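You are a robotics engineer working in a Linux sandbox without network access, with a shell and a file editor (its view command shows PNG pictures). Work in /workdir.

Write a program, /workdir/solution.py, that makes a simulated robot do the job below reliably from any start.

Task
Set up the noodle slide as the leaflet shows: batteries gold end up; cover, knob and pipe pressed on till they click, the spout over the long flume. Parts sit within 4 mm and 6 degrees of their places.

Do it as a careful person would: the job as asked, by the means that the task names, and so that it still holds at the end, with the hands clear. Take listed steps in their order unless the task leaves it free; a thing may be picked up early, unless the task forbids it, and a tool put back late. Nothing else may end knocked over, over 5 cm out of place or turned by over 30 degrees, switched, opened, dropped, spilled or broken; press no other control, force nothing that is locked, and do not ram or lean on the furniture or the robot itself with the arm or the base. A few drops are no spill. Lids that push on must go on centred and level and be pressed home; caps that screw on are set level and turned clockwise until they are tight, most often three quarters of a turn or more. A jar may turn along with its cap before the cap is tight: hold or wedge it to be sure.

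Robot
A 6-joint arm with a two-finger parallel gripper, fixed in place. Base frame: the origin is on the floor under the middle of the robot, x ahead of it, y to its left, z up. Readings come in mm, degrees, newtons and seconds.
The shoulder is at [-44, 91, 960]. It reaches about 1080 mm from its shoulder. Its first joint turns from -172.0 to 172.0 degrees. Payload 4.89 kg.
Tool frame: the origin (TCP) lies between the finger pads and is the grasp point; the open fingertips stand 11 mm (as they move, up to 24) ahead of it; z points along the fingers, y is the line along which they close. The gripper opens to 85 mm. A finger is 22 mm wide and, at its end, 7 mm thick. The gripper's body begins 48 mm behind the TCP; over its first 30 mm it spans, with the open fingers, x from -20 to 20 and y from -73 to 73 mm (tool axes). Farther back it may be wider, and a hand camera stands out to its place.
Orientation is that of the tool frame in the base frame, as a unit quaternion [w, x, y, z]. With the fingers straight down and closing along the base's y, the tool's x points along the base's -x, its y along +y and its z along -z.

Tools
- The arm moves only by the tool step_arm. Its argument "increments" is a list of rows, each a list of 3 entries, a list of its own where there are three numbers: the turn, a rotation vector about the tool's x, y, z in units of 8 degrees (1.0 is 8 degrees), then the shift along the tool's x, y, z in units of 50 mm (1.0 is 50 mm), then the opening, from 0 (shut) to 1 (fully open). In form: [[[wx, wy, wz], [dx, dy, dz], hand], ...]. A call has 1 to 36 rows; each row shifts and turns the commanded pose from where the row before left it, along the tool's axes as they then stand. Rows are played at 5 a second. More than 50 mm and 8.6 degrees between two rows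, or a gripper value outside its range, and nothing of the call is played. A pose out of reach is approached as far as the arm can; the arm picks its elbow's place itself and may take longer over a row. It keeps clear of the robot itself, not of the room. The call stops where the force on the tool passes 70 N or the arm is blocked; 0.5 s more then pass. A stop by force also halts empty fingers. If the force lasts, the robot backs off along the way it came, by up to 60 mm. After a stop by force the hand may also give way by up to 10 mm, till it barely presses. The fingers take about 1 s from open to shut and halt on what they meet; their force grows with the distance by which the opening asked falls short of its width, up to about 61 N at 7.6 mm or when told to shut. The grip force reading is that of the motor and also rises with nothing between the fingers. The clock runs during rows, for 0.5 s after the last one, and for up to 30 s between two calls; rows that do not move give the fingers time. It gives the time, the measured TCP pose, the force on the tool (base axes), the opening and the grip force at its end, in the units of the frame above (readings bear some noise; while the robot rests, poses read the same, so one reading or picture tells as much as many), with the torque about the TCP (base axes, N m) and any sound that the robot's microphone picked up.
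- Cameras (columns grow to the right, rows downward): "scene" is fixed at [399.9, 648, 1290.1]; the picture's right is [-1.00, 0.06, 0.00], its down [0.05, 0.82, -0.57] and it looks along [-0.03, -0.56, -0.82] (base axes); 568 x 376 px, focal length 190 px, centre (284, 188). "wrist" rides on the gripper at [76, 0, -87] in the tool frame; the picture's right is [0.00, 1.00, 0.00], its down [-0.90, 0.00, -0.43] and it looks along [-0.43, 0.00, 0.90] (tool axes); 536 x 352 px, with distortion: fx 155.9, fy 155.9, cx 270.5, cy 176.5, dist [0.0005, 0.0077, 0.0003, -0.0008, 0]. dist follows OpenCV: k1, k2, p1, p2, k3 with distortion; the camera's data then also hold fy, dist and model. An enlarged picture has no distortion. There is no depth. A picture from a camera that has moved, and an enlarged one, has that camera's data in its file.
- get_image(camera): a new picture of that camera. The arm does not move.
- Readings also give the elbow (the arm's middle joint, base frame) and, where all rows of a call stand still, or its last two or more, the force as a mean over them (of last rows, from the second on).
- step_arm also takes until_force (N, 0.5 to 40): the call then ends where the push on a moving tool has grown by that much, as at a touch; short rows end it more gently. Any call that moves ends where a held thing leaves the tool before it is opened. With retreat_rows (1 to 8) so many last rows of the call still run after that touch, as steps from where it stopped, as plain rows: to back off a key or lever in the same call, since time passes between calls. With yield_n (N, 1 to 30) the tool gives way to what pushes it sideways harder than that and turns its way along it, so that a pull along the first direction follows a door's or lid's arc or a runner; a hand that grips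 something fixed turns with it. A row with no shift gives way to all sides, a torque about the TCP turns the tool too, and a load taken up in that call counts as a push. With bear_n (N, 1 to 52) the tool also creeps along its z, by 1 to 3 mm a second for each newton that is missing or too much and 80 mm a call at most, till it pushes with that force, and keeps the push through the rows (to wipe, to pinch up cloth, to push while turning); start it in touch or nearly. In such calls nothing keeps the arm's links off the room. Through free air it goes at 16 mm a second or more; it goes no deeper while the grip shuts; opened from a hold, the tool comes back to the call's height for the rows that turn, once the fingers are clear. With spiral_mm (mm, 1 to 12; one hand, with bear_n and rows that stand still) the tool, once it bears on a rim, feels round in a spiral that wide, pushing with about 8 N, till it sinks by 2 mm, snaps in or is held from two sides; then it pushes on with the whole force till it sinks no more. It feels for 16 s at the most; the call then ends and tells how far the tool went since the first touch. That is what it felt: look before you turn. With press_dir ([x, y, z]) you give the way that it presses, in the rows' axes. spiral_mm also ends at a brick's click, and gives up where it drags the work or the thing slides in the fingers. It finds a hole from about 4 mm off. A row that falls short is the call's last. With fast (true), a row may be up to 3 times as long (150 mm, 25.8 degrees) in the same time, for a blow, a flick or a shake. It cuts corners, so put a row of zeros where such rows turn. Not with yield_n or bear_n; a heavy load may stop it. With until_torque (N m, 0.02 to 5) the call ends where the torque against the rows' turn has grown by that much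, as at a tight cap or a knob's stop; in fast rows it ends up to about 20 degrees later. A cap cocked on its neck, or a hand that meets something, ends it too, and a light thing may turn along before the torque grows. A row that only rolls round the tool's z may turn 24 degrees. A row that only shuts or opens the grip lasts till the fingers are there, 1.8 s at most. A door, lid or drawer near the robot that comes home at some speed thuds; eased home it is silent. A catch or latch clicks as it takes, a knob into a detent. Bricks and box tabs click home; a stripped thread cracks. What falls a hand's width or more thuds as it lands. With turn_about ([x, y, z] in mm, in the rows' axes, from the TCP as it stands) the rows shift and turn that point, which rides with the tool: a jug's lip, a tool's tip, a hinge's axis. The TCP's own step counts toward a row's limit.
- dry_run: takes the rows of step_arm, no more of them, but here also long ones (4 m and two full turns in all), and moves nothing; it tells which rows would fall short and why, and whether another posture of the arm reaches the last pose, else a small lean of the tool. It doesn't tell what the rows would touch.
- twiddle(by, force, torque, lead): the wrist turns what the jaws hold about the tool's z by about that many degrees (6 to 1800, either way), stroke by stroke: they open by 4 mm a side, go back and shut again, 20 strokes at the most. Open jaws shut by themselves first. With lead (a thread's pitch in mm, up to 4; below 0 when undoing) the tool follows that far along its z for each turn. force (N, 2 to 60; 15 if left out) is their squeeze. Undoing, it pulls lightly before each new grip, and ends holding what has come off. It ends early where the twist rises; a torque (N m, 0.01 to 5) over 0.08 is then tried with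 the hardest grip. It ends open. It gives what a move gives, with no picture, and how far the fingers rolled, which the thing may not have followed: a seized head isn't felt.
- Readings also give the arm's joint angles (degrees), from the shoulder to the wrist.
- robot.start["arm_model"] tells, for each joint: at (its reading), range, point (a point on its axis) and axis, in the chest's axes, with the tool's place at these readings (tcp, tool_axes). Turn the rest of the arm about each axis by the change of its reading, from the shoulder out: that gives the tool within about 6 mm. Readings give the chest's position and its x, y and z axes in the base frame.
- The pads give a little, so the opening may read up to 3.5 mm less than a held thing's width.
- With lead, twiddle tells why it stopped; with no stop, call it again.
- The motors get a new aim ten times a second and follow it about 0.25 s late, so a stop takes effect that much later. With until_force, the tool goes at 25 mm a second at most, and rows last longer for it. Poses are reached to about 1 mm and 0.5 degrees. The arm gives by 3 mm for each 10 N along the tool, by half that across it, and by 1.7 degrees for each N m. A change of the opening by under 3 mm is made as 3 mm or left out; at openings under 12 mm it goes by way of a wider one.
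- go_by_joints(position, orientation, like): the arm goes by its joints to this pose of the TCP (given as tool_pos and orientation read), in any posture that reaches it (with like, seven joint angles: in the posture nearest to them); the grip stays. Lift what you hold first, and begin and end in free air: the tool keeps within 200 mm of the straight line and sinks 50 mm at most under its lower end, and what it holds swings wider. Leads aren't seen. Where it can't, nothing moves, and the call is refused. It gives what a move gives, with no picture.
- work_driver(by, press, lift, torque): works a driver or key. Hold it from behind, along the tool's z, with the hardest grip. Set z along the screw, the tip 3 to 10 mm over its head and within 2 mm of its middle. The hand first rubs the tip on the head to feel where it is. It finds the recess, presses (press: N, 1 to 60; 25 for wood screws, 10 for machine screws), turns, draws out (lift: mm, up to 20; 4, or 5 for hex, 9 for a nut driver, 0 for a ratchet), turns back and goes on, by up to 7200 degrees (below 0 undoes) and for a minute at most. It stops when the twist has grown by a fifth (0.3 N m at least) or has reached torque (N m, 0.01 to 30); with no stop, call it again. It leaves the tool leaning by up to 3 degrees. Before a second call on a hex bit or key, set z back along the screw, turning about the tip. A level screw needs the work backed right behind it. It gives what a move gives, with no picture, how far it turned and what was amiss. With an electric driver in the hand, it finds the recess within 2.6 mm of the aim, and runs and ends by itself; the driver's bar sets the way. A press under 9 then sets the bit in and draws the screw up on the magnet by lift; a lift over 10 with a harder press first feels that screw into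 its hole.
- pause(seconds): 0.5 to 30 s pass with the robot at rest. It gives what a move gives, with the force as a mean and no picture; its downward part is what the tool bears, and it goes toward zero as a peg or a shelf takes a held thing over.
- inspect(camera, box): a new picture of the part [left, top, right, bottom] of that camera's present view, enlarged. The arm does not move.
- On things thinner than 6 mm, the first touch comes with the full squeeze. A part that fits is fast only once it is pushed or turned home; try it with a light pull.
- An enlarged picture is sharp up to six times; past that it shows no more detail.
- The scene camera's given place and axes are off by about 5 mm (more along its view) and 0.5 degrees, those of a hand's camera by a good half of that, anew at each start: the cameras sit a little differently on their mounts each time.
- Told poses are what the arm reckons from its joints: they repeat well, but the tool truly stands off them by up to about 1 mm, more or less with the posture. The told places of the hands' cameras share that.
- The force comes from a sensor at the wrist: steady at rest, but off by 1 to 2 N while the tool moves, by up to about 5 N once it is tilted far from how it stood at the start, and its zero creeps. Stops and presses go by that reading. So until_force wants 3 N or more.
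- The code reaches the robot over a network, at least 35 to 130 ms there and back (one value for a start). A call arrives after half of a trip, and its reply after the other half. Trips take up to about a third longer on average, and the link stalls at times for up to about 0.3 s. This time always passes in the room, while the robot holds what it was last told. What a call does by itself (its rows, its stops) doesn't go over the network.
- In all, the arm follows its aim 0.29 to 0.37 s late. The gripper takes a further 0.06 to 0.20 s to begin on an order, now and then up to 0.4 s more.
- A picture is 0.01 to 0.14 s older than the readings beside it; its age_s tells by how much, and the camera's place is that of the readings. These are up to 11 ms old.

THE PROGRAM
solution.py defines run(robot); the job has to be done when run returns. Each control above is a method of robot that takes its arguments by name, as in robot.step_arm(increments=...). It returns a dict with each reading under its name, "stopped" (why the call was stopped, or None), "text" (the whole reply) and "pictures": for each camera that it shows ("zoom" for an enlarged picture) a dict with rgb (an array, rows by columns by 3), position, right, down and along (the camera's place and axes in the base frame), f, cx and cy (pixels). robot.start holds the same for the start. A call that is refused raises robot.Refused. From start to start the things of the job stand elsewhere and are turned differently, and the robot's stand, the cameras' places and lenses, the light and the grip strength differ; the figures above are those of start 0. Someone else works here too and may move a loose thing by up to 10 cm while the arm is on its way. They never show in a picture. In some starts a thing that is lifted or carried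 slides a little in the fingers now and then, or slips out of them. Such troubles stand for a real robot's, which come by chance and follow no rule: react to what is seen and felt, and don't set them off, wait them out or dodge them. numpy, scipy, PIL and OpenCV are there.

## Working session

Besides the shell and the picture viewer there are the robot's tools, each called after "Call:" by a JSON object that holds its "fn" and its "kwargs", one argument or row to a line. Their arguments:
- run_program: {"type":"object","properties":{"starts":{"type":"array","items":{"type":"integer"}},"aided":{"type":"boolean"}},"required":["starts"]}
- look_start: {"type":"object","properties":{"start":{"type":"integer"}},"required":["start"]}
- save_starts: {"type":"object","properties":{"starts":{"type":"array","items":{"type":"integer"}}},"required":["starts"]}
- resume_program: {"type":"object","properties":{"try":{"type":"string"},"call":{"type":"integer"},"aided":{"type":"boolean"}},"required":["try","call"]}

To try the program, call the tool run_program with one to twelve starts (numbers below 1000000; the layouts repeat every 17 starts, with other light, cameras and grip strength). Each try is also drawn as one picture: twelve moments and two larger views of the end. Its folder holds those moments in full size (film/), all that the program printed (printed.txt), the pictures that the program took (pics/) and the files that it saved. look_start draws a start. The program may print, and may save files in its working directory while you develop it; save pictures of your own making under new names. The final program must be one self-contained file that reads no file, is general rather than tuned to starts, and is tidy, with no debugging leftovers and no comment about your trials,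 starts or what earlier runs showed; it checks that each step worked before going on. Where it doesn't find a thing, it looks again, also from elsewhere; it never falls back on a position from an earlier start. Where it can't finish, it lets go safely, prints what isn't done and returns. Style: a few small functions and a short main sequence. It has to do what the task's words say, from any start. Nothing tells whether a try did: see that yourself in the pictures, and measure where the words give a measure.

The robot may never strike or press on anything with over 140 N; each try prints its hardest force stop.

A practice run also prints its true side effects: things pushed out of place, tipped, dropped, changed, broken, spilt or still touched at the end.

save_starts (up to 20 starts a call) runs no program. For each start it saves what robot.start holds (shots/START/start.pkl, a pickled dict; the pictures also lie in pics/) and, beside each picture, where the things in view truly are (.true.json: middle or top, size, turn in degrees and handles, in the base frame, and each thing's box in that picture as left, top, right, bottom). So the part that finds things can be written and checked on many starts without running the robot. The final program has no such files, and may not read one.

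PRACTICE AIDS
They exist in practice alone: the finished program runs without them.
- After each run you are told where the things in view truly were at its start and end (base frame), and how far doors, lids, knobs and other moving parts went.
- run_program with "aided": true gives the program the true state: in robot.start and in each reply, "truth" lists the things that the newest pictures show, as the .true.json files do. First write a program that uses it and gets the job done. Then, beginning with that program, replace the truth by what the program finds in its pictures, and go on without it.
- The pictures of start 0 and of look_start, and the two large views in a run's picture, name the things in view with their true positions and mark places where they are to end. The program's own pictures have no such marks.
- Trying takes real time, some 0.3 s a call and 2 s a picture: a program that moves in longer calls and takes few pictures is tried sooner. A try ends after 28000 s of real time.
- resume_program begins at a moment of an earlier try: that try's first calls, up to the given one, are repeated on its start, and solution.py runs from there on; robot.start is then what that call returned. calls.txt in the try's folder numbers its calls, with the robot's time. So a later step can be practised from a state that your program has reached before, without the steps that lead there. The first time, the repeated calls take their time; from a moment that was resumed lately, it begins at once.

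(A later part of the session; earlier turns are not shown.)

```bash
cd /workdir && cat dev/z_debug.py dev/z_scene.py dev/z_scene2.py dev/mk.sh dev/rep.py
```

```text
# ---- development logging
import pickle, time, traceback
_LOG=[]; _R={}; _SHOT=[]
def _t(): return '%4.0f'%_R.get('t',0)
def _f(T): return None if T is None else (T[:3,3].round(1).tolist(), 'yaw %.1f tilt %.1f'%(heading(T[:3,0]),tilt_of(T)))
import re
def log(*a): _LOG.append(re.sub(r"np\.\w+\((.*?)\)|np\.|'|, None",r'\1',' '.join(map(str,(_t(),'c%d'%_R.get('n',0),*a)))))
_note=Arm.note
def note(s,rep):
    _note(s,rep); _R['t']=rep['t']; _R['n']=_R.get('n',-1)+1; _R['rep']=rep
    if rep.get('heard'): log('   heard',rep['heard'],'F',rep['force'])
    if rep.get('stopped') and 'changed by as much' not in rep['stopped']: log('   stop',rep['stopped'],rep.get('the tool went since the first touch',''))
    if 'short' in rep['text'] and 'flume' not in rep['text']: log('   TEXT',rep['text'][:200])
Arm.note=note
_view=Arm.view
def view(s,p,h):
    insp=s.robot.inspect; got={}
    class R:
        def inspect(_,**k): got['r']=insp(**k); return got['r']
    r=s.robot; s.robot=R()
    try: v=_view(s,p,h)
    finally: s.robot=r
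    _R.setdefault('truth',[]).extend(got['r'].get('truth') or []); _R['n']+=1; z=dict(got['r']['pictures']['zoom']); z['rgb']=cv2.imencode('.jpg',z['rgb'],[cv2.IMWRITE_JPEG_QUALITY,97,cv2.IMWRITE_JPEG_SAMPLING_FACTOR,cv2.IMWRITE_JPEG_SAMPLING_FACTOR_444])[1]
    room=_R['room']
    z.update(T=s.tool,w=s.opening,mount=s.mount,cast=s.cast,tag=_R.get('tag'),t=_R['t'],state=(room.base,room.board,[(q.kind.name,q.pose,q.hold,q.seat,q in room.installed) for q in room.parts]))
    _R['v']=v; v.i=len(_SHOT); _SHOT.append(z); return v
Arm.view=view
def _wrap(name,after):
    f=globals()[name]
    def g(*a,**k):
        old=_R.get('tag'); t0=time.process_time(); n0=len(_SHOT)
        if name in('locate','pick','measure_hold','deliver','survey','review','calibrate','find_lost'): _R['tag']=name+' '+(a[1].kind.name if len(a)>1 and isinstance(a[1],Part) else '')
        try: r=f(*a,**k)
        finally: _R['tag']=old
        m=after(r,*a,**k)
        if m: log(name,m,'[%.0fs v%d]'%(time.process_time()-t0,n0)); 
        return r
    globals()[name]=g
_fitted=fitted
def fitted(*a):
    r=_fitted(*a); _R['last']=r; return r
def _sh(): return 'share %.2f'%_R['last'].share
_wrap('calibrate',lambda r,room:(_f(room.base),room.arm.mount[:3,3].round(1)))
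_wrap('best_match',lambda r,room,p,*a:(p.kind.name,r and (round(r.share,2),apply(r.pose,p.kind.shape.middle).round(1).tolist(),_f(r.pose)[1])))
_wrap('locate',lambda r,room,p,*a:(p.kind.name,_sh(),np.round(misfit(room,p),1).tolist()))
_wrap('drag_out',lambda r,room,p:(p.kind.name,room.arm.tool[:3,3].round(1).tolist()))
_bear=Arm.bear
def bear(s,poses,f,**k):
    a=s.tool; _bear(s,poses,f,**k)
    if not k: log('   bear went',(s.tool-a)[:3,3].round(1).tolist(),'F',s.force.round(1).tolist(),'lean %.0f'%lean_of(a))
Arm.bear=bear
_wrap('pick',lambda r,room,p:p.hold is not None and (p.kind.name,_sh(),'lean %.0f slant %.0f roll %.0f w %.1f'%(lean_of(room.arm.tool),lean_of(p.hold),roll_of(room.arm.tool),room.arm.opening),_R.__setitem__('hold',p.hold)))
_wrap('measure_hold',lambda r,room,p:(r,'share %.2f'%match(p.kind.shape,room.arm.tool@inverse(p.hold),[_R['v']],room.screens(p)).share,(inverse(_R['hold'])@p.hold)[:3,3].round(1).tolist(),turn_of(inverse(_R['hold'])@p.hold).round(1).tolist()))
_wrap('check_base',lambda r,room,v:(r,_sh(),_f(room.base)))
_wrap('lower',lambda r,room,p,goal,lead:(r,lead,((room.arm.tool@inverse(p.hold))[:3,3]-goal[:3,3]).round(1).tolist(),'lean %.0f'%lean_of(room.arm.tool)))
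_wrap('review',lambda r,room:[(p.kind.name[:8],np.round(misfit(room,p),1).tolist(),p in room.installed) for p in room.parts])
_feel=Arm.feel
def feel(s,goal,*a):
    r=_feel(s,goal,*a)
    if r and (_R.get('tag') or '').startswith('deliver'): log('   touch at %.1f'%(s.tool[2,3]-goal[2,3]-6),'F',s.force.round(0).tolist())
    return r
Arm.feel=feel
_wrap('press_home',lambda r,room,p:(p.kind.name,p.has_clicked))
_wrap('deliver',lambda r,room,p:None)
_grip=Arm.grip
def grip(s,o):
    _grip(s,o)
    if o<=0 or abs(s.opening-s.asked)>.6 and o>s.opening: log('   grip asked %.1f reads %.1f'%(s.asked,s.opening))
Arm.grip=grip
_print=print
def print(*a): log('!!!',*a); _print(_t(),*a)
_init=Room.__init__
def init(s,r): _R['room']=s; _init(s,r)
Room.__init__=init
_run=run
def run(robot):
    try: _run(robot)
    except Exception: log(traceback.format_exc()); _print(traceback.format_exc()[-700:])
    finally:
        open('log.txt','w').write('\n'.join(_LOG)+'\n'); pickle.dump(_SHOT,open('views.pkl','wb')); _print('cpu %.0f, %d pictures'%(time.process_time(),len(_SHOT)))


# ---- practice only: lays parts down beside obstacles before their step
_install=install; _laid=set()
def _gap(room,part,T):
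    skin=apply(T,part.kind.shape.skin); o=np.vstack([apply(A,s.skin) for s,A in [*room.things(part),room.leaflet]]); o=o[o[:,2]>skin[:,2].min()+6]
    d,i=KDTree(o).query(skin); k=d.argmin(); return d[k],o[i[k]]-skin[k]
def _lay_plan(room,part,rng):
    P=Planner(room,part); sh=part.kind.shape
    G=[g for g,l in grasps_from_above(part.kind,part.pose) if g.slant==45 and g.is_exact]
    for j in rng.permutation(len(G))[:150]:
        g=G[j]; c,o=P.room_at(part.pose@g.hold,g.width)
        if c>4 or not P.fits_hand(g): continue
        lying=min((pose(turn=g.hold[:3,1]*t) for t in (-90,90)),key=lambda T:lean_of(T@g.hold))
        if np.ptp(apply(lying,sh.corners)[:,2])>60: continue
        for _ in range(60):
            at=apply(room.base,(rng.uniform(-230,230),rng.uniform(-150,150),0)); x,y,_=apply(inverse(room.base),at); u,v,_=apply(inverse(room.board),at)
            on=abs(x)<145 and abs(y)<90
            if not on and abs(x)<190 and abs(y)<128 or abs(v)>150: continue
            T=pose(at)@spin(rng.uniform(0,360))@lying@pose(-sh.middle); T=shifted(T,UP*(room.base[2,3]+16*on-apply(T,sh.corners)[:,2].min()))
            if not reachable(shifted(T@g.hold,UP*40)) or P.room_at(shifted(T@g.hold,UP*1),g.width)[0]>9: continue
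            if 8<_gap(room,part,T)[0]<30 and room.clearance(shifted(T,UP*30),sh.box[None],part)>15: return g,o,T,P.room_at(shifted(T@g.hold,UP*1),g.width)[1]
def install(room,name,seat):
    rng=np.random.default_rng(int(room.base[0,3]*1000)+len(room.installed))
    if name in ('battery','knob','short pillar','tall pillar','cup','pipe') and name not in _laid and rng.random()<(.9 if name in ("tall pillar","knob") else .35):
        _laid.add(name); keep=Planner.grasp,Planner.strokes
        try:
            part=choose(room,name,seat,0); locate(room,part,0); plan=tilt_of(part.pose)<5 and _lay_plan(room,part,rng)
            if plan:
                g,o,T,o2=plan; Planner.grasp=lambda s:(g,o); pick(room,part); Planner.grasp=keep[0]
                room.carry(shifted(T@part.hold,UP*30)); measure_hold(room,part); lower(room,part,T,0); release(room,part,o2)
                for k in range(4):
                    locate(room,part,0); d,v=_gap(room,part,part.pose); log('SCENE',name,'gap %.1f'%d,part.middle.round(1).tolist())
                    if d<4 or k==3: break
                    side=np.cross(part.pose[:3,2],UP); side/=length(side); side*=np.sign(side@v)
                    s=side*min(STROKE,2*d) if abs(side@v)>.5*d and name!='pipe' else ray(heading(v),0)*min(STROKE,d)
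                    log('SCENE stroke',s.round(1).tolist(),'axis',part.pose[:3,2].round(2).tolist())
                    Planner.strokes=lambda _:[s]; drag_out(room,part); Planner.strokes=keep[1]
        except Trouble as e:
            log('SCENE trouble',e); recover(room)
        finally: Planner.grasp,Planner.strokes=keep
        log('SCENE done',name)
    _install(room,name,seat)


# ---- practice only: an unheard click, and a wrong belief about the base
_install2=install; _press=press_home; _deaf=set()
def press_home(room,part):
    r=_press(room,part); k=int(room.base[0,3]+room.base[1,3]+.5)//50
    if r and not _deaf and part.kind.name==('cover','knob','pipe')[k%3]:
        _deaf.add(1); part.has_clicked=False; log('SCENE click unheard',part.kind.name); return False
    return r
def install(room,name,seat):
    if len(room.installed)==(4,6,9)[int(room.base[1,3]+20)//50%3] and 2 not in _laid:
        _laid.add(2); room.shift_base(shifted(room.base,(-25,45,0))@spin(6)); log('SCENE base belief shifted'); return _install(room,name,seat)
    _install2(room,name,seat)
cd /workdir; cat dev/p[0-9]_*.py > solution.py; [ "$1" = final ] || cat dev/z_debug.py >> solution.py; python3 -m py_compile solution.py && wc -l solution.py
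import sys,glob,re
# anomalies of a batch of runs
for d in sorted(glob.glob(f'/workdir/runs/{sys.argv[1]}*'),key=lambda d:int(d.split('start')[-1].split('_')[0])):
    L=open(d+'/log.txt').read().split('\n'); s=int(d.split('start')[-1].split('_')[0]); print('==',d.split('/')[-1],'layout',s%17,'picks',sum(' pick ' in l for l in L),'spirals',sum('sank' in l for l in L),open(d+'/printed.txt').read().split('\n')[-2][:40])
    for l in L:
        m=re.search(r'share (\d\.\d+)',l); w=l.split()
        bad='!!!' in l and 'set up' not in l or 'False' in l or 'TEXT' in l or 'None' in l or 'Error' in l or 'File' in l or (m and float(m[1])<.5) or ('heard' in l and 'snap' not in l) or ('stop ' in l and 'sank' not in l)
        if bad: print('  ',l[:int(sys.argv[2]) if len(sys.argv)>2 else 130])
```

```bash
cd /workdir && python3 dev/rep.py 020 150 | cut -c1-170 | head -170
```

```text
== 020_start3 layout 3 picks 18 spirals 1 cpu 1471, 576 pictures
    408 c173 locate (knob, share 0.09, [54.0, 39.2]) [6s v57]
    424 c179 locate (knob, share 0.49, [54.5, 140.5]) [5s v60]
    771 c320 check_base (False, share 0.15, ([506.1, 241.9, 743.0], yaw -83.8 tilt 0.0)) [0s v106]
    782 c325 !!! short pillar: the arm fell short of its pose
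    791 c330 check_base (False, share 0.20, ([506.1, 241.9, 743.0], yaw -83.8 tilt 0.0)) [0s v109]
   1064 c435 locate (tall pillar, share 0.14, [214.6, 90.1]) [5s v145]
   1428 c565    heard thud, thud F [0.7, 0.6, -0.9]
   1443 c571 !!! pipe: the pipe isnt where it was
   1543 c598    TEXT t: 1542.6
   1543 c599    TEXT t: 1543.4
   1544 c600    TEXT t: 1544.3
   1546 c602    TEXT t: 1545.7
   1546 c603    TEXT t: 1546.5
   1547 c604    TEXT t: 1547.4
   1549 c606    TEXT t: 1548.8
   1550 c607    TEXT t: 1549.7
   1550 c608    TEXT t: 1550.5
   1560 c610    TEXT t: 1560.2
   1561 c611    TEXT t: 1561.1
   1562 c612    TEXT t: 1562.0
   1563 c614    TEXT t: 1563.4
   1564 c615    TEXT t: 1564.3
   1565 c616    TEXT t: 1565.1
   1566 c618    TEXT t: 1566.5
   1567 c619    TEXT t: 1567.4
   1568 c620    TEXT t: 1568.2
   1570 c622    TEXT t: 1569.6
   1570 c623    TEXT t: 1570.5
   1571 c624    TEXT t: 1571.3
   1573 c626    TEXT t: 1572.7
   1574 c627    TEXT t: 1573.6
   1574 c628    TEXT t: 1574.4
   1576 c630    TEXT t: 1575.8
   1577 c631    TEXT t: 1576.7
   1578 c632    TEXT t: 1577.5
   1660 c667 !!! pipe: the pipe isnt to be found
   1762 c694    TEXT t: 1762.4
   1763 c695    TEXT t: 1763.3
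   1764 c696    TEXT t: 1764.1
   1766 c698    TEXT t: 1765.5
   1766 c699    TEXT t: 1766.4
   1767 c700    TEXT t: 1767.2
   1769 c702    TEXT t: 1768.6
   1770 c703    TEXT t: 1769.5
   1770 c704    TEXT t: 1770.3
   1792 c711 !!! pipe: the pipe isnt where it was
   1814 c717 !!! pipe: the pipe isnt where it was
   1979 c776 !!! pipe: the pipe isnt where it was
   2153 c834 !!! pipe: the pipe isnt where it was
   2365 c913 !!! pipe: the pipe isnt to be found
   2542 c972 !!! pipe: the pipe isnt where it was
   2722 c1030 !!! pipe: the pipe isnt where it was
   2890 c1089 !!! pipe: the pipe isnt where it was
   2914 c1095 locate (pipe, share 0.00, [213.6, 85.3]) [15s v438]
   2914 c1095 !!! pipe: no room to grip the pipe
   2955 c1101 !!! pipe: the pipe isnt where it was
   3129 c1159 !!! pipe: the pipe isnt where it was
   3357 c1237 !!! pipe: the pipe isnt to be found
   3532 c1296 !!! pipe: the pipe isnt where it was
   3720 c1360 locate (pipe, share 0.01, [218.9, 173.8]) [10s v570]
   3720 c1360 !!! pipe: no room to grip the pipe
   3760 c1366 !!! pipe: the pipe isnt where it was
   3760 c1366 !!! Stopped, as the pipe couldnt be put in its place. Not done: pipe, cup, cup.
== 020_start4 layout 4 picks 6 spirals 1 cpu 216, 80 pictures
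    381 c157 locate (knob, share 0.34, [188.8, 90.6]) [5s v53]
    417 c171 locate (knob, share 0.45, [204.7, 1.4]) [5s v57]
    579 c241 check_base (False, share 0.16, ([561.0, 346.0, 743.5], yaw -84.1 tilt 0.0)) [0s v78]
    579 c241 !!! basin: no room to set the basin down
    584 c245 check_base (False, share 0.21, ([561.0, 346.0, 743.5], yaw -84.1 tilt 0.0)) [0s v80]
    584 c245 !!! basin: no room to set the basin down
    587 c246 !!! basin: no room to set the basin down
    588 c247 !!! basin: no room to set the basin down
    589 c248 !!! basin: no room to set the basin down
    590 c249 !!! basin: no room to set the basin down
    591 c250 !!! basin: no room to set the basin down
    592 c251 !!! basin: no room to set the basin down
    594 c252 !!! basin: no room to set the basin down
    595 c253 !!! basin: no room to set the basin down
    596 c254 !!! basin: no room to set the basin down
    597 c255 !!! basin: no room to set the basin down
    598 c256 !!! basin: no room to set the basin down
    599 c257 !!! basin: no room to set the basin down
    600 c258 !!! basin: no room to set the basin down
    602 c259 !!! basin: no room to set the basin down
    603 c260 !!! basin: no room to set the basin down
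    604 c261 !!! Stopped, as the basin couldnt be put in its place. Not done: basin, strainer, short pillar, short pillar, tall pillar, tall pillar, shor
== 020_start6 layout 6 picks 37 spirals 1 cpu 773, 432 pictures
    206 c73 measure_hold (True_, share 0.46, [1.2, -0.2, 1.1], [-0.0, -2.6, -0.1]) [2s v31]
    226 c83 locate (battery, share 0.45, [132.4, 78.1]) [5s v32]
    260 c96 locate (battery, share 0.46, [133.0, 78.7]) [5s v36]
    298 c110 locate (battery, share 0.44, [133.2, 78.7]) [5s v40]
    332 c123 locate (battery, share 0.45, [133.2, 78.8]) [5s v44]
    348 c129 locate (battery, share 0.44, [133.3, 79.0]) [5s v47]
    642 c256 locate (knob, share 0.11, [95.6, 84.9]) [5s v82]
    773 c300    stop stopped in row 3: the held thing left the tool; the commanded pose is now the measured one 
    773 c300 !!! knob: the arm stopped in row 3: the held thing left the tool; the commanded pose is now the measured one
    883 c357 SCENE click unheard knob
   1149 c471 locate (short pillar, share 0.29, [238.3, 90.3]) [6s v146]
   1186 c485 locate (short pillar, share 0.32, [228.4, 90.5]) [6s v150]
   1221 c499 locate (short pillar, share 0.32, [220.0, 90.0]) [5s v154]
   1237 c505 locate (short pillar, share 0.32, [220.1, 90.0]) [6s v157]
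   1274 c519 locate (short pillar, share 0.30, [230.9, 89.9]) [5s v161]
   1499 c604 check_base (False, share 0.13, ([559.8, 146.0, 742.6], yaw -84.2 tilt 0.0)) [0s v195]
   1553 c625 !!! tall pillar: the cup isnt where it was
   1800 c716 locate (pipe, share 0.23, [360.8, 94.8]) [7s v232]
   1818 c722 locate (pipe, share 0.24, [360.7, 94.8]) [7s v235]
   2037 c811 locate (cup, share 0.03, [216.3, 81.1]) [9s v257]
   2127 c839 locate (cup, share 0.06, [202.5, 82.9]) [6s v265]
   2146 c845 locate (cup, share 0.07, [202.1, 82.6]) [7s v268]
   2314 c913 review [(basin, [0.5, 0.3], True), (strainer, [2.6, 0.2], True), (long flu, [2.0, 1.9], False), (short fl, [2.8, 2.2], False), (pipe, [1.3, 
   2326 c919 !!! short flume: the long flume isnt where it was
   2420 c943 lower (False_, 11, [-0.7, 2.0, 8.2], lean 1) [0s v307]
   2423 c945 !!! short flume: the short flume doesnt go down into its place
   2448 c952 lower (False_, 11, [-0.4, -0.5, 8.8], lean 1) [0s v309]
   2452 c954 !!! short flume: the short flume doesnt go down into its place
   2463 c961 lower (False_, 0, [0.8, -0.9, 10.5], lean 3) [0s v310]
   2465 c962 !!! short flume: the short flume doesnt go down into its place
   2472 c967 lower (False_, 0, [-0.3, 0.0, 11.5], lean 4) [0s v311]
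   2555 c1000 locate (long flume, share 0.25, [140.3, 90.5]) [7s v320]
   2604 c1015 locate (long flume, share 0.27, [141.2, 90.4]) [7s v324]
   2643 c1029 locate (long flume, share 0.29, [142.8, 95.4]) [6s v328]
   2682 c1043 locate (long flume, share 0.29, [145.2, 97.2]) [9s v332]
   2725 c1058 locate (long flume, share 0.25, [153.4, 86.8]) [7s v336]
   2769 c1073 locate (long flume, share 0.28, [161.1, 86.7]) [8s v340]
   2815 c1088 locate (long flume, share 0.27, [170.0, 86.7]) [8s v344]
   2869 c1107 locate (long flume, share 0.22, [294.0, 113.8]) [7s v349]
   2979 c1140 lower (False_, 11, [1.4, -4.0, 19.7], lean 12) [0s v361]
   2983 c1143 !!! long flume: the long flume doesnt go down into its place
   3078 c1174 lower (False_, 11, [0.1, -5.9, 19.5], lean 11) [0s v370]
   3081 c1176 !!! long flume: the long flume doesnt go down into its place
   3174 c1208 lower (False_, 11, [2.7, -2.6, 23.5], lean 2) [0s v379]
   3177 c1210 !!! long flume: the long flume doesnt go down into its place
   3181 c1214 check_base (False, share 0.47, ([556.9, 16.3, 742.4], yaw -98.8 tilt 0.0)) [0s v381]
   3197 c1219 lower (False_, 0, [0.2, 0.1, 9.4], lean 3) [0s v382]
   3198 c1220 !!! long flume: the long flume doesnt go down into its place
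   3204 c1225 lower (False_, 0, [0.7, 0.3, 10.1], lean 4) [0s v383]
   3206 c1226 !!! long flume: the long flume doesnt go down into its place
   3211 c1231 lower (False_, 0, [-0.0, 0.4, 11.0], lean 5) [0s v384]
   3298 c1258 lower (False_, 11, [-2.6, -2.4, 20.8], lean 12) [0s v393]
   3299 c1259 !!! long flume: the long flume doesnt go down into its place
   3370 c1287 check_base (False, share 0.40, ([555.8, 17.9, 741.8], yaw -98.5 tilt 0.0)) [0s v402]
   3475 c1320 lower (False_, 11, [1.3, -2.4, 20.5], lean 9) [0s v412]
   3478 c1322 !!! long flume: the long flume doesnt go down into its place
   3504 c1329 lower (False_, 11, [1.5, 0.0, 18.1], lean 23) [0s v414]
   3507 c1331 !!! long flume: the long flume doesnt go down into its place
   3520 c1335 measure_hold (False_, share 0.12, [10.5, 1.4, -0.7], [0.1, -22.4, 0.1]) [1s v414]
   3520 c1335 !!! long flume: the long flume isnt to be seen in the fingers
   3524 c1338 measure_hold (False_, share 0.12, [10.5, 1.4, -0.7], [0.1, -22.4, 0.1]) [1s v415]
   3528 c1340 lower (False_, 0, [0.5, 0.2, 10.5], lean 23) [0s v416]
   3602 c1361 lower (False_, 11, [-0.8, -6.1, 20.1], lean 12) [0s v422]
   3604 c1362 !!! long flume: the long flume doesnt go down into its place
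   3699 c1394 lower (False_, 11, [3.8, -3.8, 20.4], lean 12) [0s v431]
   3702 c1396 !!! long flume: the long flume doesnt go down into its place
   3703 c1397 !!! Stopped, as the long flume couldnt be put in its place. Not done: long flume.
== 020_start9 layout 9 picks 23 spirals 3 cpu 443, 264 pictures
    545 c220 !!! knob: the knob has moved
    556 c226 !!! knob: the knob isnt where it was
    946 c398 locate (tall pillar, share 0.11, [341.0, 89.8]) [6s v129]
    986 c413 locate (tall pillar, share 0.11, [329.3, 89.7]) [5s v133]
   1024 c428 locate (tall pillar, share 0.15, [315.3, 89.9]) [5s v137]
   1040 c434 locate (tall pillar, share 0.12, [315.4, 89.8]) [4s v140]
   1159 c484 check_base (False, share 0.27, ([610.5, 295.1, 741.7], yaw -84.3 tilt 0.0)) [0s v160]
   1177 c490 lower (False_, 0, [1.3, 0.9, 8.9], lean 21) [0s v161]
   1180 c491 !!! tall pillar: the tall pillar doesnt go down into its place
   1193 c496 check_base (False, share 0.16, ([610.5, 295.1, 741.7], yaw -84.3 tilt 0.0)) [0s v163]
   1203 c500 measure_hold (False_, share 0.03, [3.6, -0.1, 0.7], [0.4, -22.4, -1.1]) [2s v163]
   1203 c500 !!! tall pillar: the tall pillar isnt to be seen in the fingers
   1209 c503    stop stopped in row 3: the held thing left the tool; the commanded pose is now the measured one 
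   1209 c503 !!! tall pillar: the arm stopped in row 3: the held thing left the tool; the commanded pose is now the measured one
```

```bash
cd /workdir && grep -n "belief" -A26 runs/020_start3/log.txt | cut -c1-190; echo ......; grep -n "belief" -A30 runs/020_start6/log.txt | cut -c1-190
```

```text
111: 739 c306 SCENE base belief shifted
112- 750 c312 best_match (short pillar, (0.93, [391.1, 115.8, 772.8], yaw -87.0 tilt 0.0)) [6s v103]
113- 750 c312 locate (short pillar, share 0.93, [163.7, 0.0]) [6s v100]
114- 766 c317 pick (short pillar, share 0.85, lean 0 slant 0 roll 3 w 24.0) [1s v103]
115- 771 c319 measure_hold (True_, share 0.74, [2.0, -1.2, 0.9], [-1.2, -10.7, 1.4]) [1s v104]
116- 771 c320 check_base (False, share 0.15, ([506.1, 241.9, 743.0], yaw -83.8 tilt 0.0)) [0s v106]
117- 776 c322 measure_hold (True_, share 0.92, [5.2, -1.2, 2.2], [-1.4, -25.0, 2.1]) [1s v106]
118- 782 c325 !!! short pillar: the arm fell short of its pose
119- 791 c329 measure_hold (True_, share 0.91, [4.2, -0.6, 1.2], [-0.3, -14.2, 0.1]) [2s v107]
120- 791 c330 check_base (False, share 0.20, ([506.1, 241.9, 743.0], yaw -83.8 tilt 0.0)) [0s v109]
121- 798 c332 measure_hold (True_, share 0.89, [3.6, -1.1, 1.8], [0.1, -13.8, -0.5]) [0s v109]
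122- 803 c334    touch at 0.4 F [0.0, 0.0, 0.0]
123- 803 c334 lower (True_, 0, [0.3, -0.2, 0.4], lean 14) [0s v110]
124- 818 c342 check_base (True, share 0.92, ([476.7, 178.7, 742.4], yaw -85.7 tilt 0.0)) [0s v113]
125- 833 c348 best_match (short pillar, (0.86, [464.6, 404.5, 772.8], yaw -89.5 tilt 0.0)) [5s v116]
126- 833 c348 locate (short pillar, share 0.86, [272.9, 0.0]) [5s v113]
127- 851 c353 pick (short pillar, share 0.79, lean 0 slant 0 roll -29 w 23.6) [1s v116]
128- 857 c355 measure_hold (True_, share 0.88, [-0.8, -0.7, 0.5], [0.0, 0.1, -0.1]) [0s v117]
129- 857 c356 check_base (True, share 0.84, ([476.6, 178.6, 742.6], yaw -85.7 tilt 0.0)) [0s v119]
130- 863 c358    touch at 1.2 F [-0.0, 1.0, 2.0]
131- 863 c358 lower (True_, 17, [-0.0, -0.3, 1.2], lean 0) [0s v119]
132- 877 c366 check_base (True, share 0.80, ([476.4, 178.8, 742.7], yaw -85.7 tilt 0.0)) [0s v122]
133- 877 c366 locate (short pillar, share 0.95, [0.7, 0.1]) [1s v119]
134- 890 c373 best_match (short pillar, (0.93, [651.5, 358.3, 772.8], yaw -16.6 tilt 0.0)) [5s v125]
135- 890 c373 locate (short pillar, share 0.93, [302.2, 0.0]) [6s v122]
136- 890 c373 SCENE done short pillar
137- 920 c379 best_match (short pillar, (0.93, [651.4, 358.3, 772.8], yaw -13.5 tilt 0.0)) [5s v128]
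......
230:1465 c590 SCENE base belief shifted
231-1477 c596 best_match (tall pillar, (0.81, [713.0, 322.4, 801.1], yaw -96.3 tilt 0.0)) [6s v192]
232-1477 c596 locate (tall pillar, share 0.80, [226.5, 0.0]) [7s v189]
233-1494 c601 pick (tall pillar, share 0.67, lean 0 slant 0 roll 2 w 23.6) [1s v192]
234-1499 c603 measure_hold (True_, share 0.84, [-6.2, -0.1, 0.1], [0.2, 24.3, 0.3]) [2s v193]
235-1499 c604 check_base (False, share 0.13, ([559.8, 146.0, 742.6], yaw -84.2 tilt 0.0)) [0s v195]
236-1514 c608 measure_hold (True_, share 0.62, [-6.9, 1.0, 1.7], [0.3, 23.9, 0.6]) [1s v195]
237-1519 c610    touch at 0.4 F [1.0, 0.0, -1.0]
238-1519 c610 lower (True_, 0, [-0.6, -0.1, 0.4], lean 24) [0s v196]
239-1539 c619 check_base (True, share 0.91, ([557.0, 17.0, 742.5], yaw -98.9 tilt 0.0)) [0s v199]
240-1553 c625 best_match (tall pillar, (0.82, [706.5, -98.8, 801.1], yaw 79.9 tilt 0.0)) [4s v202]
241-1553 c625 !!! tall pillar: the cup isnt where it was
242-1568 c631 best_match (cup, (0.76, [601.1, -185.9, 766.2], yaw -79.0 tilt 0.0)) [5s v205]
243-1585 c637 best_match (tall pillar, (0.78, [706.3, -99.0, 801.1], yaw 85.6 tilt 0.0)) [4s v208]
244-1585 c637 locate (tall pillar, share 0.78, [102.9, 0.0]) [4s v205]
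245-1600 c642 pick (tall pillar, share 0.70, lean 0 slant 0 roll 4 w 23.6) [1s v208]
246-1603 c644 measure_hold (True_, share 0.87, [0.1, -0.3, 0.6], [0.3, -0.2, -0.0]) [0s v209]
247-1603 c645 check_base (True, share 0.86, ([557.0, 18.1, 742.6], yaw -98.9 tilt 0.0)) [0s v211]
248-1608 c647    touch at 16.3 F [-0.0, 1.0, -0.0]
249-1626 c648 lower (True_, 17, [1.3, -0.7, 0.7], lean 1) [0s v211]
250-1643 c657 check_base (True, share 0.76, ([557.3, 18.4, 742.5], yaw -98.9 tilt 0.0)) [0s v214]
251-1643 c657 locate (tall pillar, share 0.91, [1.0, 0.0]) [1s v211]
252-1657 c663 best_match (short flume, (0.93, [572.3, 418.4, 771.5], yaw 179.9 tilt 0.0)) [16s v217]
253-1657 c663 locate (short flume, share 0.93, [486.8, 65.0]) [16s v214]
254-1684 c668 pick (short flume, share 0.97, lean 0 slant 0 roll 29 w 38.0) [0s v217]
255-1693 c671 measure_hold (True_, share 0.96, [-0.7, -0.2, 0.5], [0.0, -0.1, -0.4]) [0s v218]
256-1693 c672 check_base (True, share 0.91, ([556.7, 17.6, 742.4], yaw -98.7 tilt 0.0)) [0s v220]
257-1698 c674    touch at 1.1 F [-0.0, 1.0, 2.0]
258-1698 c674 lower (True_, 11, [0.8, -0.1, 1.3], lean 0) [0s v220]
259-1714 c682 check_base (True, share 0.87, ([557.4, 17.7, 742.4], yaw -98.8 tilt 0.0)) [0s v223]
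260-1714 c682 locate (short flume, share 0.93, [1.1, 0.2]) [1s v220]
```

```bash
cd /workdir && awk '$1>=1330 && $1<=1545' runs/020_start3/log.txt | cut -c1-170 | head -40; echo ......; awk '$1>=1714 && $1<=2430' runs/020_start6/log.txt | grep -v check_base | cut -c1-330
```

```text
1339 c536 pick (long flume, share 0.93, lean 7 slant 0 roll 71 w 38.0) [0s v180]
1350 c540 measure_hold (True_, share 0.98, [0.1, 0.3, 0.5], [0.0, -0.1, 0.1]) [0s v181]
1350 c541 check_base (True, share 0.86, ([476.2, 178.0, 742.5], yaw -85.9 tilt 0.0)) [0s v183]
1355 c543    touch at 1.0 F [-1.0, 0.0, 2.0]
1355 c543 lower (True_, 11, [-0.2, -0.5, 1.0], lean 0) [0s v183]
1371 c551 check_base (True, share 0.88, ([476.5, 178.7, 742.4], yaw -85.8 tilt 0.0)) [0s v186]
1371 c551 locate (long flume, share 0.92, [0.6, 0.3]) [1s v183]
1382 c557 best_match (pipe, (0.93, [326.4, 190.0, 740.4], yaw 179.2 tilt 92.8)) [6s v189]
1382 c557 locate (pipe, share 0.93, [275.5, 95.0]) [7s v186]
1409 c558    grip asked 0.0 reads 0.0
1425 c563    bear went [-11.9, -22.8, -0.7] F [0.6, 3.2, 3.9] lean 20
1426 c564    grip asked 0.0 reads 0.0
1428 c565    heard thud, thud F [0.7, 0.6, -0.9]
1428 c565 drag_out (pipe, [349.4, 92.7, 834.5]) [0s v189]
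1443 c571 best_match (pipe) [11s v193]
1443 c571 !!! pipe: the pipe isnt where it was
1465 c577 best_match (pipe) [11s v196]
1510 c597 best_match (pipe) [41s v206]
1543 c598    TEXT t: 1542.6
1543 c599    TEXT t: 1543.4
1544 c600    TEXT t: 1544.3
......
1714 c682 locate (short flume, share 0.93, [1.1, 0.2]) [1s v220]
1731 c689 best_match (long flume, (0.79, [542.8, 501.1, 772.6], yaw 3.5 tilt 0.0)) [9s v226]
1731 c689 locate (long flume, share 0.79, [511.8, 102.3]) [10s v223]
1751 c694 pick (long flume, share 0.93, lean 0 slant 0 roll 32 w 38.0) [0s v226]
1762 c698 measure_hold (True_, share 0.96, [0.1, 0.4, -0.0], [0.0, -0.1, 0.2]) [0s v227]
1767 c701    touch at 1.2 F [-1.0, 0.0, 1.0]
1767 c701 lower (True_, 11, [0.1, 0.2, 1.2], lean 0) [0s v229]
1784 c709 locate (long flume, share 0.89, [0.6, 0.5]) [1s v229]
1800 c716 best_match (pipe, (0.96, [443.8, 393.9, 755.4], yaw -25.5 tilt 94.8)) [7s v235]
1800 c716 locate (pipe, share 0.23, [360.8, 94.8]) [7s v232]
1800 c716 SCENE done pipe
1818 c722 best_match (pipe, (0.95, [443.9, 393.9, 755.7], yaw -25.5 tilt 94.8)) [7s v238]
1818 c722 locate (pipe, share 0.24, [360.7, 94.8]) [7s v235]
1838 c727 pick (pipe, share 0.89, lean 35 slant 60 roll -35 w 22.0) [2s v238]
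1849 c730 measure_hold (True_, share 0.86, [-2.0, 0.1, -0.3], [0.1, 0.6, -0.3]) [0s v239]
1852 c732    touch at 0.3 F [-3.0, 1.0, 5.0]
1852 c732 lower (True_, 0, [-0.5, 0.3, 0.4], lean 61) [0s v240]
1869 c740 best_match (pipe, (0.93, [482.4, 409.4, 818.1], yaw -136.9 tilt 0.0)) [19s v243]
1869 c740 locate (pipe, share 0.93, [321.4, 38.1]) [19s v240]
1900 c745 pick (pipe, share 0.94, lean 0 slant 0 roll 9 w 22.0) [0s v243]
1907 c747 measure_hold (True_, share 0.92, [0.1, -0.1, 0.3], [-0.1, 0.0, -0.6]) [0s v244]
1912 c750    touch at 2.4 F [-1.0, 0.0, 2.0]
1912 c750 lower (True_, 12, [0.3, 0.3, 2.4], lean 0) [0s v246]
1928 c758 locate (pipe, share 0.96, [1.7, 0.1]) [1s v246]
1930 c759    grip asked 0.0 reads 0.0
1953 c778    heard snap F [-2.5, 0.0, 30.9]
1958 c781 press_home (pipe, True) [0s v249]
1969 c787 locate (pipe, share 0.96, [0.5, 0.1]) [1s v249]
1983 c793 best_match (cup, (0.77, [601.1, -185.9, 766.2], yaw -99.9 tilt 0.0)) [5s v255]
1983 c793 locate (cup, share 0.77, [199.7, 0.0]) [5s v252]
2002 c798 pick (cup, share 0.69, lean 45 slant 45 roll -145 w 55.2) [0s v255]
2015 c801 measure_hold (True_, share 0.71, [-1.3, -1.0, -1.3], [0.1, 1.2, -0.7]) [1s v256]
2020 c803 lower (True_, 0, [-0.3, -0.0, -0.5], lean 46) [0s v257]
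2037 c811 best_match (cup, (0.83, [599.4, -208.1, 768.5], yaw 3.8 tilt 81.1)) [8s v260]
2037 c811 locate (cup, share 0.03, [216.3, 81.1]) [9s v257]
2037 c811 SCENE cup gap 15.7 [599.4, -208.1, 768.5]
2037 c811 SCENE stroke [-3.7, 25.7, -0.0] axis [0.98, 0.14, 0.15]
2048 c812    grip asked 0.0 reads 0.0
2062 c817    grip asked 0.0 reads 0.0
2064 c818 drag_out (cup, [618.2, -210.7, 869.7]) [0s v260]
2080 c824 best_match (cup, (0.82, [599.8, -205.6, 767.7], yaw -7.5 tilt 81.4)) [8s v264]
2080 c824 locate (cup, share 0.83, [214.5, 81.4]) [9s v261]
2080 c824 SCENE cup gap 12.9 [599.8, -205.6, 767.7]
2080 c824 SCENE stroke [-3.9, 25.4, -0.0] axis [0.98, 0.15, 0.15]
2091 c825    grip asked 0.0 reads 0.0
2107 c830    bear went [-4.5, 26.0, 2.6] F [-1.2, 0.4, 4.6] lean 20
2108 c831    grip asked 0.0 reads 0.0
2110 c832 drag_out (cup, [615.2, -205.9, 867.4]) [0s v264]
2127 c839 best_match (cup, (0.85, [597.3, -192.5, 767.4], yaw 19.9 tilt 82.9)) [6s v268]
2127 c839 locate (cup, share 0.06, [202.5, 82.9]) [6s v265]
2127 c839 SCENE cup gap 1.4 [597.3, -192.5, 767.4]
2127 c839 SCENE done cup
2146 c845 best_match (cup, (0.85, [597.4, -191.9, 766.8], yaw -6.7 tilt 82.6)) [6s v271]
2146 c845 locate (cup, share 0.07, [202.1, 82.6]) [7s v268]
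2167 c850 pick (cup, share 0.70, lean 38 slant 45 roll -26 w 54.5) [3s v271]
2177 c853 measure_hold (True_, share 0.74, [2.4, -0.4, -0.7], [-0.1, -0.5, 0.5]) [2s v272]
2182 c855    touch at -0.5 F [1.0, -1.0, -1.0]
2182 c855 lower (True_, 0, [0.7, -0.4, -0.4], lean 46) [0s v273]
2197 c863 best_match (cup, (0.76, [613.7, -258.4, 766.2], yaw -19.3 tilt 0.0)) [5s v276]
2197 c863 locate (cup, share 0.76, [266.3, 0.0]) [5s v273]
2214 c868 pick (cup, share 0.84, lean 0 slant 0 roll 2 w 55.5) [2s v276]
2222 c870 measure_hold (True_, share 0.86, [1.2, -0.5, 0.2], [-0.2, -1.6, -0.0]) [0s v277]
2227 c873    touch at 1.4 F [0.0, -0.0, 1.0]
2227 c873 lower (True_, 4, [0.7, -0.5, 1.4], lean 2) [0s v279]
2242 c881 locate (cup, share 0.87, [1.4, 2.0]) [1s v279]
2253 c887 best_match (cup, (0.85, [791.7, -192.5, 754.2], yaw 32.9 tilt 0.0)) [6s v285]
2253 c887 locate (cup, share 0.84, [339.1, 0.0]) [6s v282]
2270 c892 pick (cup, share 0.86, lean 0 slant 0 roll -8 w 55.2) [1s v285]
2278 c894 measure_hold (True_, share 0.93, [0.8, 0.1, 0.2], [0.1, -1.5, -0.0]) [0s v286]
2283 c897    touch at 0.9 F [-0.0, 0.0, 1.0]
2283 c897 lower (True_, 4, [0.9, -0.5, 0.9], lean 2) [0s v288]
2298 c905 locate (cup, share 0.84, [1.1, 1.6]) [1s v288]
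2314 c913 review [(basin, [0.5, 0.3], True), (strainer, [2.6, 0.2], True), (long flu, [2.0, 1.9], False), (short fl, [2.8, 2.2], False), (pipe, [1.3, 0.2], True), (tall pil, [1.0, 0.0], True), (tall pil, [0.3, 0.2], True), (short pi, [0.6, 0.1], True), (short pi, [0.5, 0.1], True), (battery, [0.6, 1.1], True), (battery, [0.7, 0.
2326 c919 best_match (short flume, (0.59, [616.9, -112.7, 807.7], yaw -140.5 tilt 9.7)) [16s v298]
2326 c919 !!! short flume: the long flume isnt where it was
2353 c925 best_match (long flume, (0.87, [695.0, 5.3, 770.9], yaw -116.0 tilt 93.8)) [6s v301]
2370 c931 best_match (short flume, (0.75, [613.9, -114.5, 815.4], yaw -140.1 tilt 15.9)) [7s v304]
2370 c931 locate (short flume, share 0.70, [57.9, 105.0]) [8s v301]
2389 c936 pick (short flume, share 0.98, lean 16 slant 0 roll -76 w 38.4) [0s v304]
2399 c939 measure_hold (True_, share 0.95, [-1.0, -0.5, -1.7], [-0.0, 0.6, -0.0]) [0s v305]
2403 c942    touch at 9.9 F [-0.0, 0.0, 2.0]
2420 c943 lower (False_, 11, [-0.7, 2.0, 8.2], lean 1) [0s v307]
2423 c945 !!! short flume: the short flume doesnt go down into its place
2427 c948 measure_hold (True_, share 0.97, [-1.7, -0.3, -0.4], [-0.1, -0.6, 0.3]) [0s v307]
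```

```bash
cd /workdir && cat dev/off.py; cat dev/p3_arm.py
```

```text
import sys,pickle,time,glob; sys.path.insert(0,'/workdir/dev')
from util import sheet
src=''.join(open(f).read() for f in sorted(glob.glob('/workdir/dev/p[0-9]_*.py')))
open('/tmp/sol.py','w').write(src)
exec(compile(src,'/tmp/sol.py','exec'))
np.set_printoptions(suppress=True,linewidth=200)
STARTS=(0,1,2,5,6,7,8,9,10,13,14,15)
def load(i,mount=np.eye(4)):
    T,D=pickle.load(open(f'/workdir/runs/008_start{i}/data.pkl','rb'))
    V=[]; cast=colour_cast(D[0]['rgb'])
    for d in D:
        v=View(d,d['T'],d['w'],mount,cast); v.tag=d['tag']; v.raw=d['rgb']; V.append(v)
    return T,V
def draw(v,items,screens=NO_SCREENS,flip=True):
    im=(v.raw if hasattr(v,'raw') else v.rgb.clip(0,255).astype(np.uint8)).copy()
    for s,T in items:
        for p in v.project(apply(T,outline(s,T,v,screens,900).points))[0]: im[int(round(p[1])),int(round(p[0]))]=(255,0,255)
    return im[::-1,::-1] if flip else im
NAMES={'basin':'noodle basin','strainer':'noodle strainer','pipe':'spout pipe','battery':'pump battery','cup':'dipping cup','knob':'flow knob','cover':'battery cover'}
def layout(i):
    import re
    txt=open('/workdir/layouts.txt').read().split('== ')[i%17+1].split('\n')[1:]; out=[]
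    for l in txt:
        m=re.match(r'\s+([a-z ]+) (\[.*?\]) (\[.*?\]) (\S+) (\S+) ',l)
        if m: out.append(dict(name=m[1],centre=eval(m[2]),yaw=float(m[4]),tilt=float(m[5])))
    return out
def terr(kind,T,TT):
    c=apply(T,kind.shape.middle); t=min([t for t in TT if t['name']==NAMES.get(kind.name,kind.name)],key=lambda t:length(c-t['centre']))
    return length(c-t['centre']),tilt_of(T)-t['tilt'],t
def shots(run):
    D=pickle.load(open(glob.glob(f'/workdir/runs/{run}*/views.pkl')[0],'rb')); return D
def mkview(d,mount=None):
    d=dict(d); d['rgb']=cv2.imdecode(d['rgb'],1); v=View(d,d['T'],d['w'],d['mount'] if mount is None else mount,d['cast']); v.raw=d['rgb']; v.tag=d['tag']; return v
def mkroom(d):
    r=Room.__new__(Room); r.base,r.board,P=d['state']; r.parts=[]; r.installed=[]
    for n,T,h,s,i in P:
        p=Part(KINDS[n],T,h,None,s); r.parts.append(p)
        if i: r.installed.append(p)
    r.arm=Arm.__new__(Arm); r.arm.tool=d['T']; r.arm.opening=r.arm.asked=d['w']; return r
def show(D,idx,state=None,cols=3,size=(536,352),out='/workdir/v.png'):
    ims=[]
    for i in idx:
        r=mkroom(D[min(i+1,len(D)-1) if state is None else state]); it=[x for x in r.things()]
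        if r.held and D[i]['tag'] and D[i]['tag'].startswith(('meas','deli')): it.append((r.held.kind.shape,D[i]['T']@inverse(r.held.hold)))
        v=mkview(D[i]); sc=np.vstack([NO_SCREENS]+[apply(T,s.corners)[s.faces] for s,T in it])
        im=np.ascontiguousarray(draw(v,it,sc)); cv2.putText(im,f"{i} {D[i]['tag']}",(3,14),0,.5,(255,0,0),1); ims.append(im)
    sheet(ims,cols,out,size)
def truthpose(kind,t,roll=0):
    off={'short flume':13.4,'long flume':12.5,'pipe':17.75}.get(kind.name,0)
    h={'battery':25,'pipe':75}.get(kind.name,kind.shape.middle[2])
    R=spin(t['yaw']); return shifted(R,np.array(t['centre'])-apply(R,(off,0,h)))
def crop(v,im,p,half,size=400):
    c=v.project(p)[0]; h=half*v.scale(p); k=size/(2*h)
    M=np.array([[-k,0,size/2+k*c[0]],[0,-k,size/2+k*c[1]]])
    return cv2.warpAffine(im,M,(size,size),flags=cv2.INTER_CUBIC),M
def detail(v,shape,T,screens=NO_SCREENS,size=400,marks=True,label=''):
    im,M=crop(v,v.raw,apply(T,shape.middle),shape.radius*1.25,size)
    L=outline(shape,T,v,screens)
    if len(L.points) and marks:
        gap,w,_,g=edge_terms(shape,T,v,L,1); ok=w*ramp(abs(gap),.5+1.2*g,.3+.5*g)
        for p,o in zip(v.project(apply(T,L.points))[0],ok):
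            q=M@np.r_[p,1]; cv2.circle(im,(int(round(q[0])),int(round(q[1]))),1,(255,0,255) if o<.33 else (255,160,0) if o<.66 else (0,255,255),-1)
    cv2.putText(im,label,(3,14),0,.5,(255,0,0),1)
    return im
def closeups(s):
    D=shots(f'012_start{s}'); TT=layout(s); out=[]
    for i in range(17,62,3):
        k=KINDS[D[i]['tag'][6:]]; V=[mkview(d) for d in D[i:i+3]]
        ts=[t for t in TT if t['name']==NAMES.get(k.name,k.name)]
        t=min(ts,key=lambda t:sum(length(v.project(np.array(t['centre']))[0]-v.size/2) for v in V))
        out.append((k,t,V))
    return mkroom(D[20]),out


# ---------------------------------------------------------------- the arm's shape and reach

FULL_OPENING = 85.
CAMERA = pose((76, 0, -87)) @ pitch(-25.5) @ spin(90)
WAIST, SIDE_STEP, ARM_SPAN, WRIST_STEP, HAND_LENGTH = np.array([60., 0., 960.]), 134., 817., 100., 242.


def fingertip(opening):
    """How far the fingertips stand ahead of the TCP."""
    return 24 - 57.15 * (1 - np.sqrt(1 - (opening / 114.3 - .105) ** 2))


def finger_boxes(opening):
    """Boxes round the fingers and their links, as (low corner, high corner) in the tool's frame."""
    y, z = opening / 2, fingertip(opening)
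    wide = max(y + 32, 70)
    one = np.array([[(-11, y, z - 38), (11, y + 7.5, z)],
                    [(-9, y + 7, z - 40), (9, y + 14.5, z - 5)],
                    [(-14, y + 1, z - 56), (14, y + 22, z - 32)],
                    [(-19, y - 4, z - 58), (19, y + 33, z - 39)],
                    [(-19, y, -48), (19, (y + 33 + wide) / 2, z - 52)],
                    [(-20, 0, -90), (20, wide + 2, -48)]])
    return np.r_[one, np.sort(one * (1, -1, 1), axis=1)]


@cache
def hand_boxes(opening):
    """Boxes round the whole hand with its camera."""
    body = [[(-57, -24, -125), (0, 24, -76)], [(0, -16, -125), (100, 16, -76)], [(-40, -40, -290), (40, 40, -86)]]
    return np.r_[finger_boxes(opening), body]


def box_corners(boxes):
    return np.where(np.array(list(product((False, True), repeat=3))), boxes[:, 1:], boxes[:, :1])


def wrist(tool):
    """For a pose of the tool: the wrist's three joints, the direction of the arm's pitch axes, and the roll."""
    centre = tool[:3, 3] - HAND_LENGTH * tool[:3, 2]
    out = centre - WAIST
    waist = np.arctan2(out[1], out[0]) - np.arcsin(min(1, SIDE_STEP / length(out[:2])))
    side = np.array([-np.sin(waist), np.cos(waist), 0])
    back = np.cross(side, tool[:3, 2])
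    back /= length(back)
    joints = np.array([centre, centre + WRIST_STEP * back, centre + WRIST_STEP * back - SIDE_STEP * side])
    return joints, side, heading((back @ tool[:3, 0], -back @ tool[:3, 1]))


def roll_of(tool):
    return wrist(tool)[2]


def lean_of(tool):
    return np.degrees(np.arccos(np.clip(-tool[..., 2, 2], -1, 1)))


def reachable(tool, spare=12):
    joints, side, roll = wrist(tool)
    inboard = length(joints[:, :2] - WAIST[:2]).min()
    return (length(joints[2] - WAIST) < ARM_SPAN - spare and inboard > 180 + spare and abs(roll) < 172 - spare
            and abs(side @ tool[:3, 2]) < .85 - spare / 200)


def within_reach(tool):
    """The pose, shifted toward the robot or away from it as far as the arm needs."""
    outward = spin(heading(tool[:3, 3] - WAIST))[:3, 0]
    nearest_first = (shifted(tool, outward * shift) for shift in sorted(range(-300, 301, 10), key=abs))
    return next((T for T in nearest_first if reachable(T, 4)), tool)


def backed(tool, distance):
    return tool @ pose((0, 0, -distance))


def lean_and_yaw(tool):
    """The tool's orientation as a lean from straight down and a yaw that doesn't pass the last joint's stop."""
    lean = turn_onto(-UP, tool[:3, 2])
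    yaw = heading(-(pose(turn=-lean) @ tool)[:3, 0])
    _, side, roll = wrist(tool)
    expected = heading(side) - 90 - roll
    return lean, expected + wrapped(yaw - expected)


def way(start, end, stride=30., swing=6.):
    """Poses along the straight way between two poses of the tool."""
    (lean0, yaw0), (lean1, yaw1) = lean_and_yaw(start), lean_and_yaw(end)
    shift = end[:3, 3] - start[:3, 3]
    steps = int(max(length(shift) / stride, (length(lean1 - lean0) + abs(yaw1 - yaw0)) / swing)) + 1
    return [pose(start[:3, 3] + s * shift, lean0 + s * (lean1 - lean0)) @ spin(yaw0 + s * (yaw1 - yaw0)) @ DOWN
            for s in np.arange(1, steps + 1) / steps]
```

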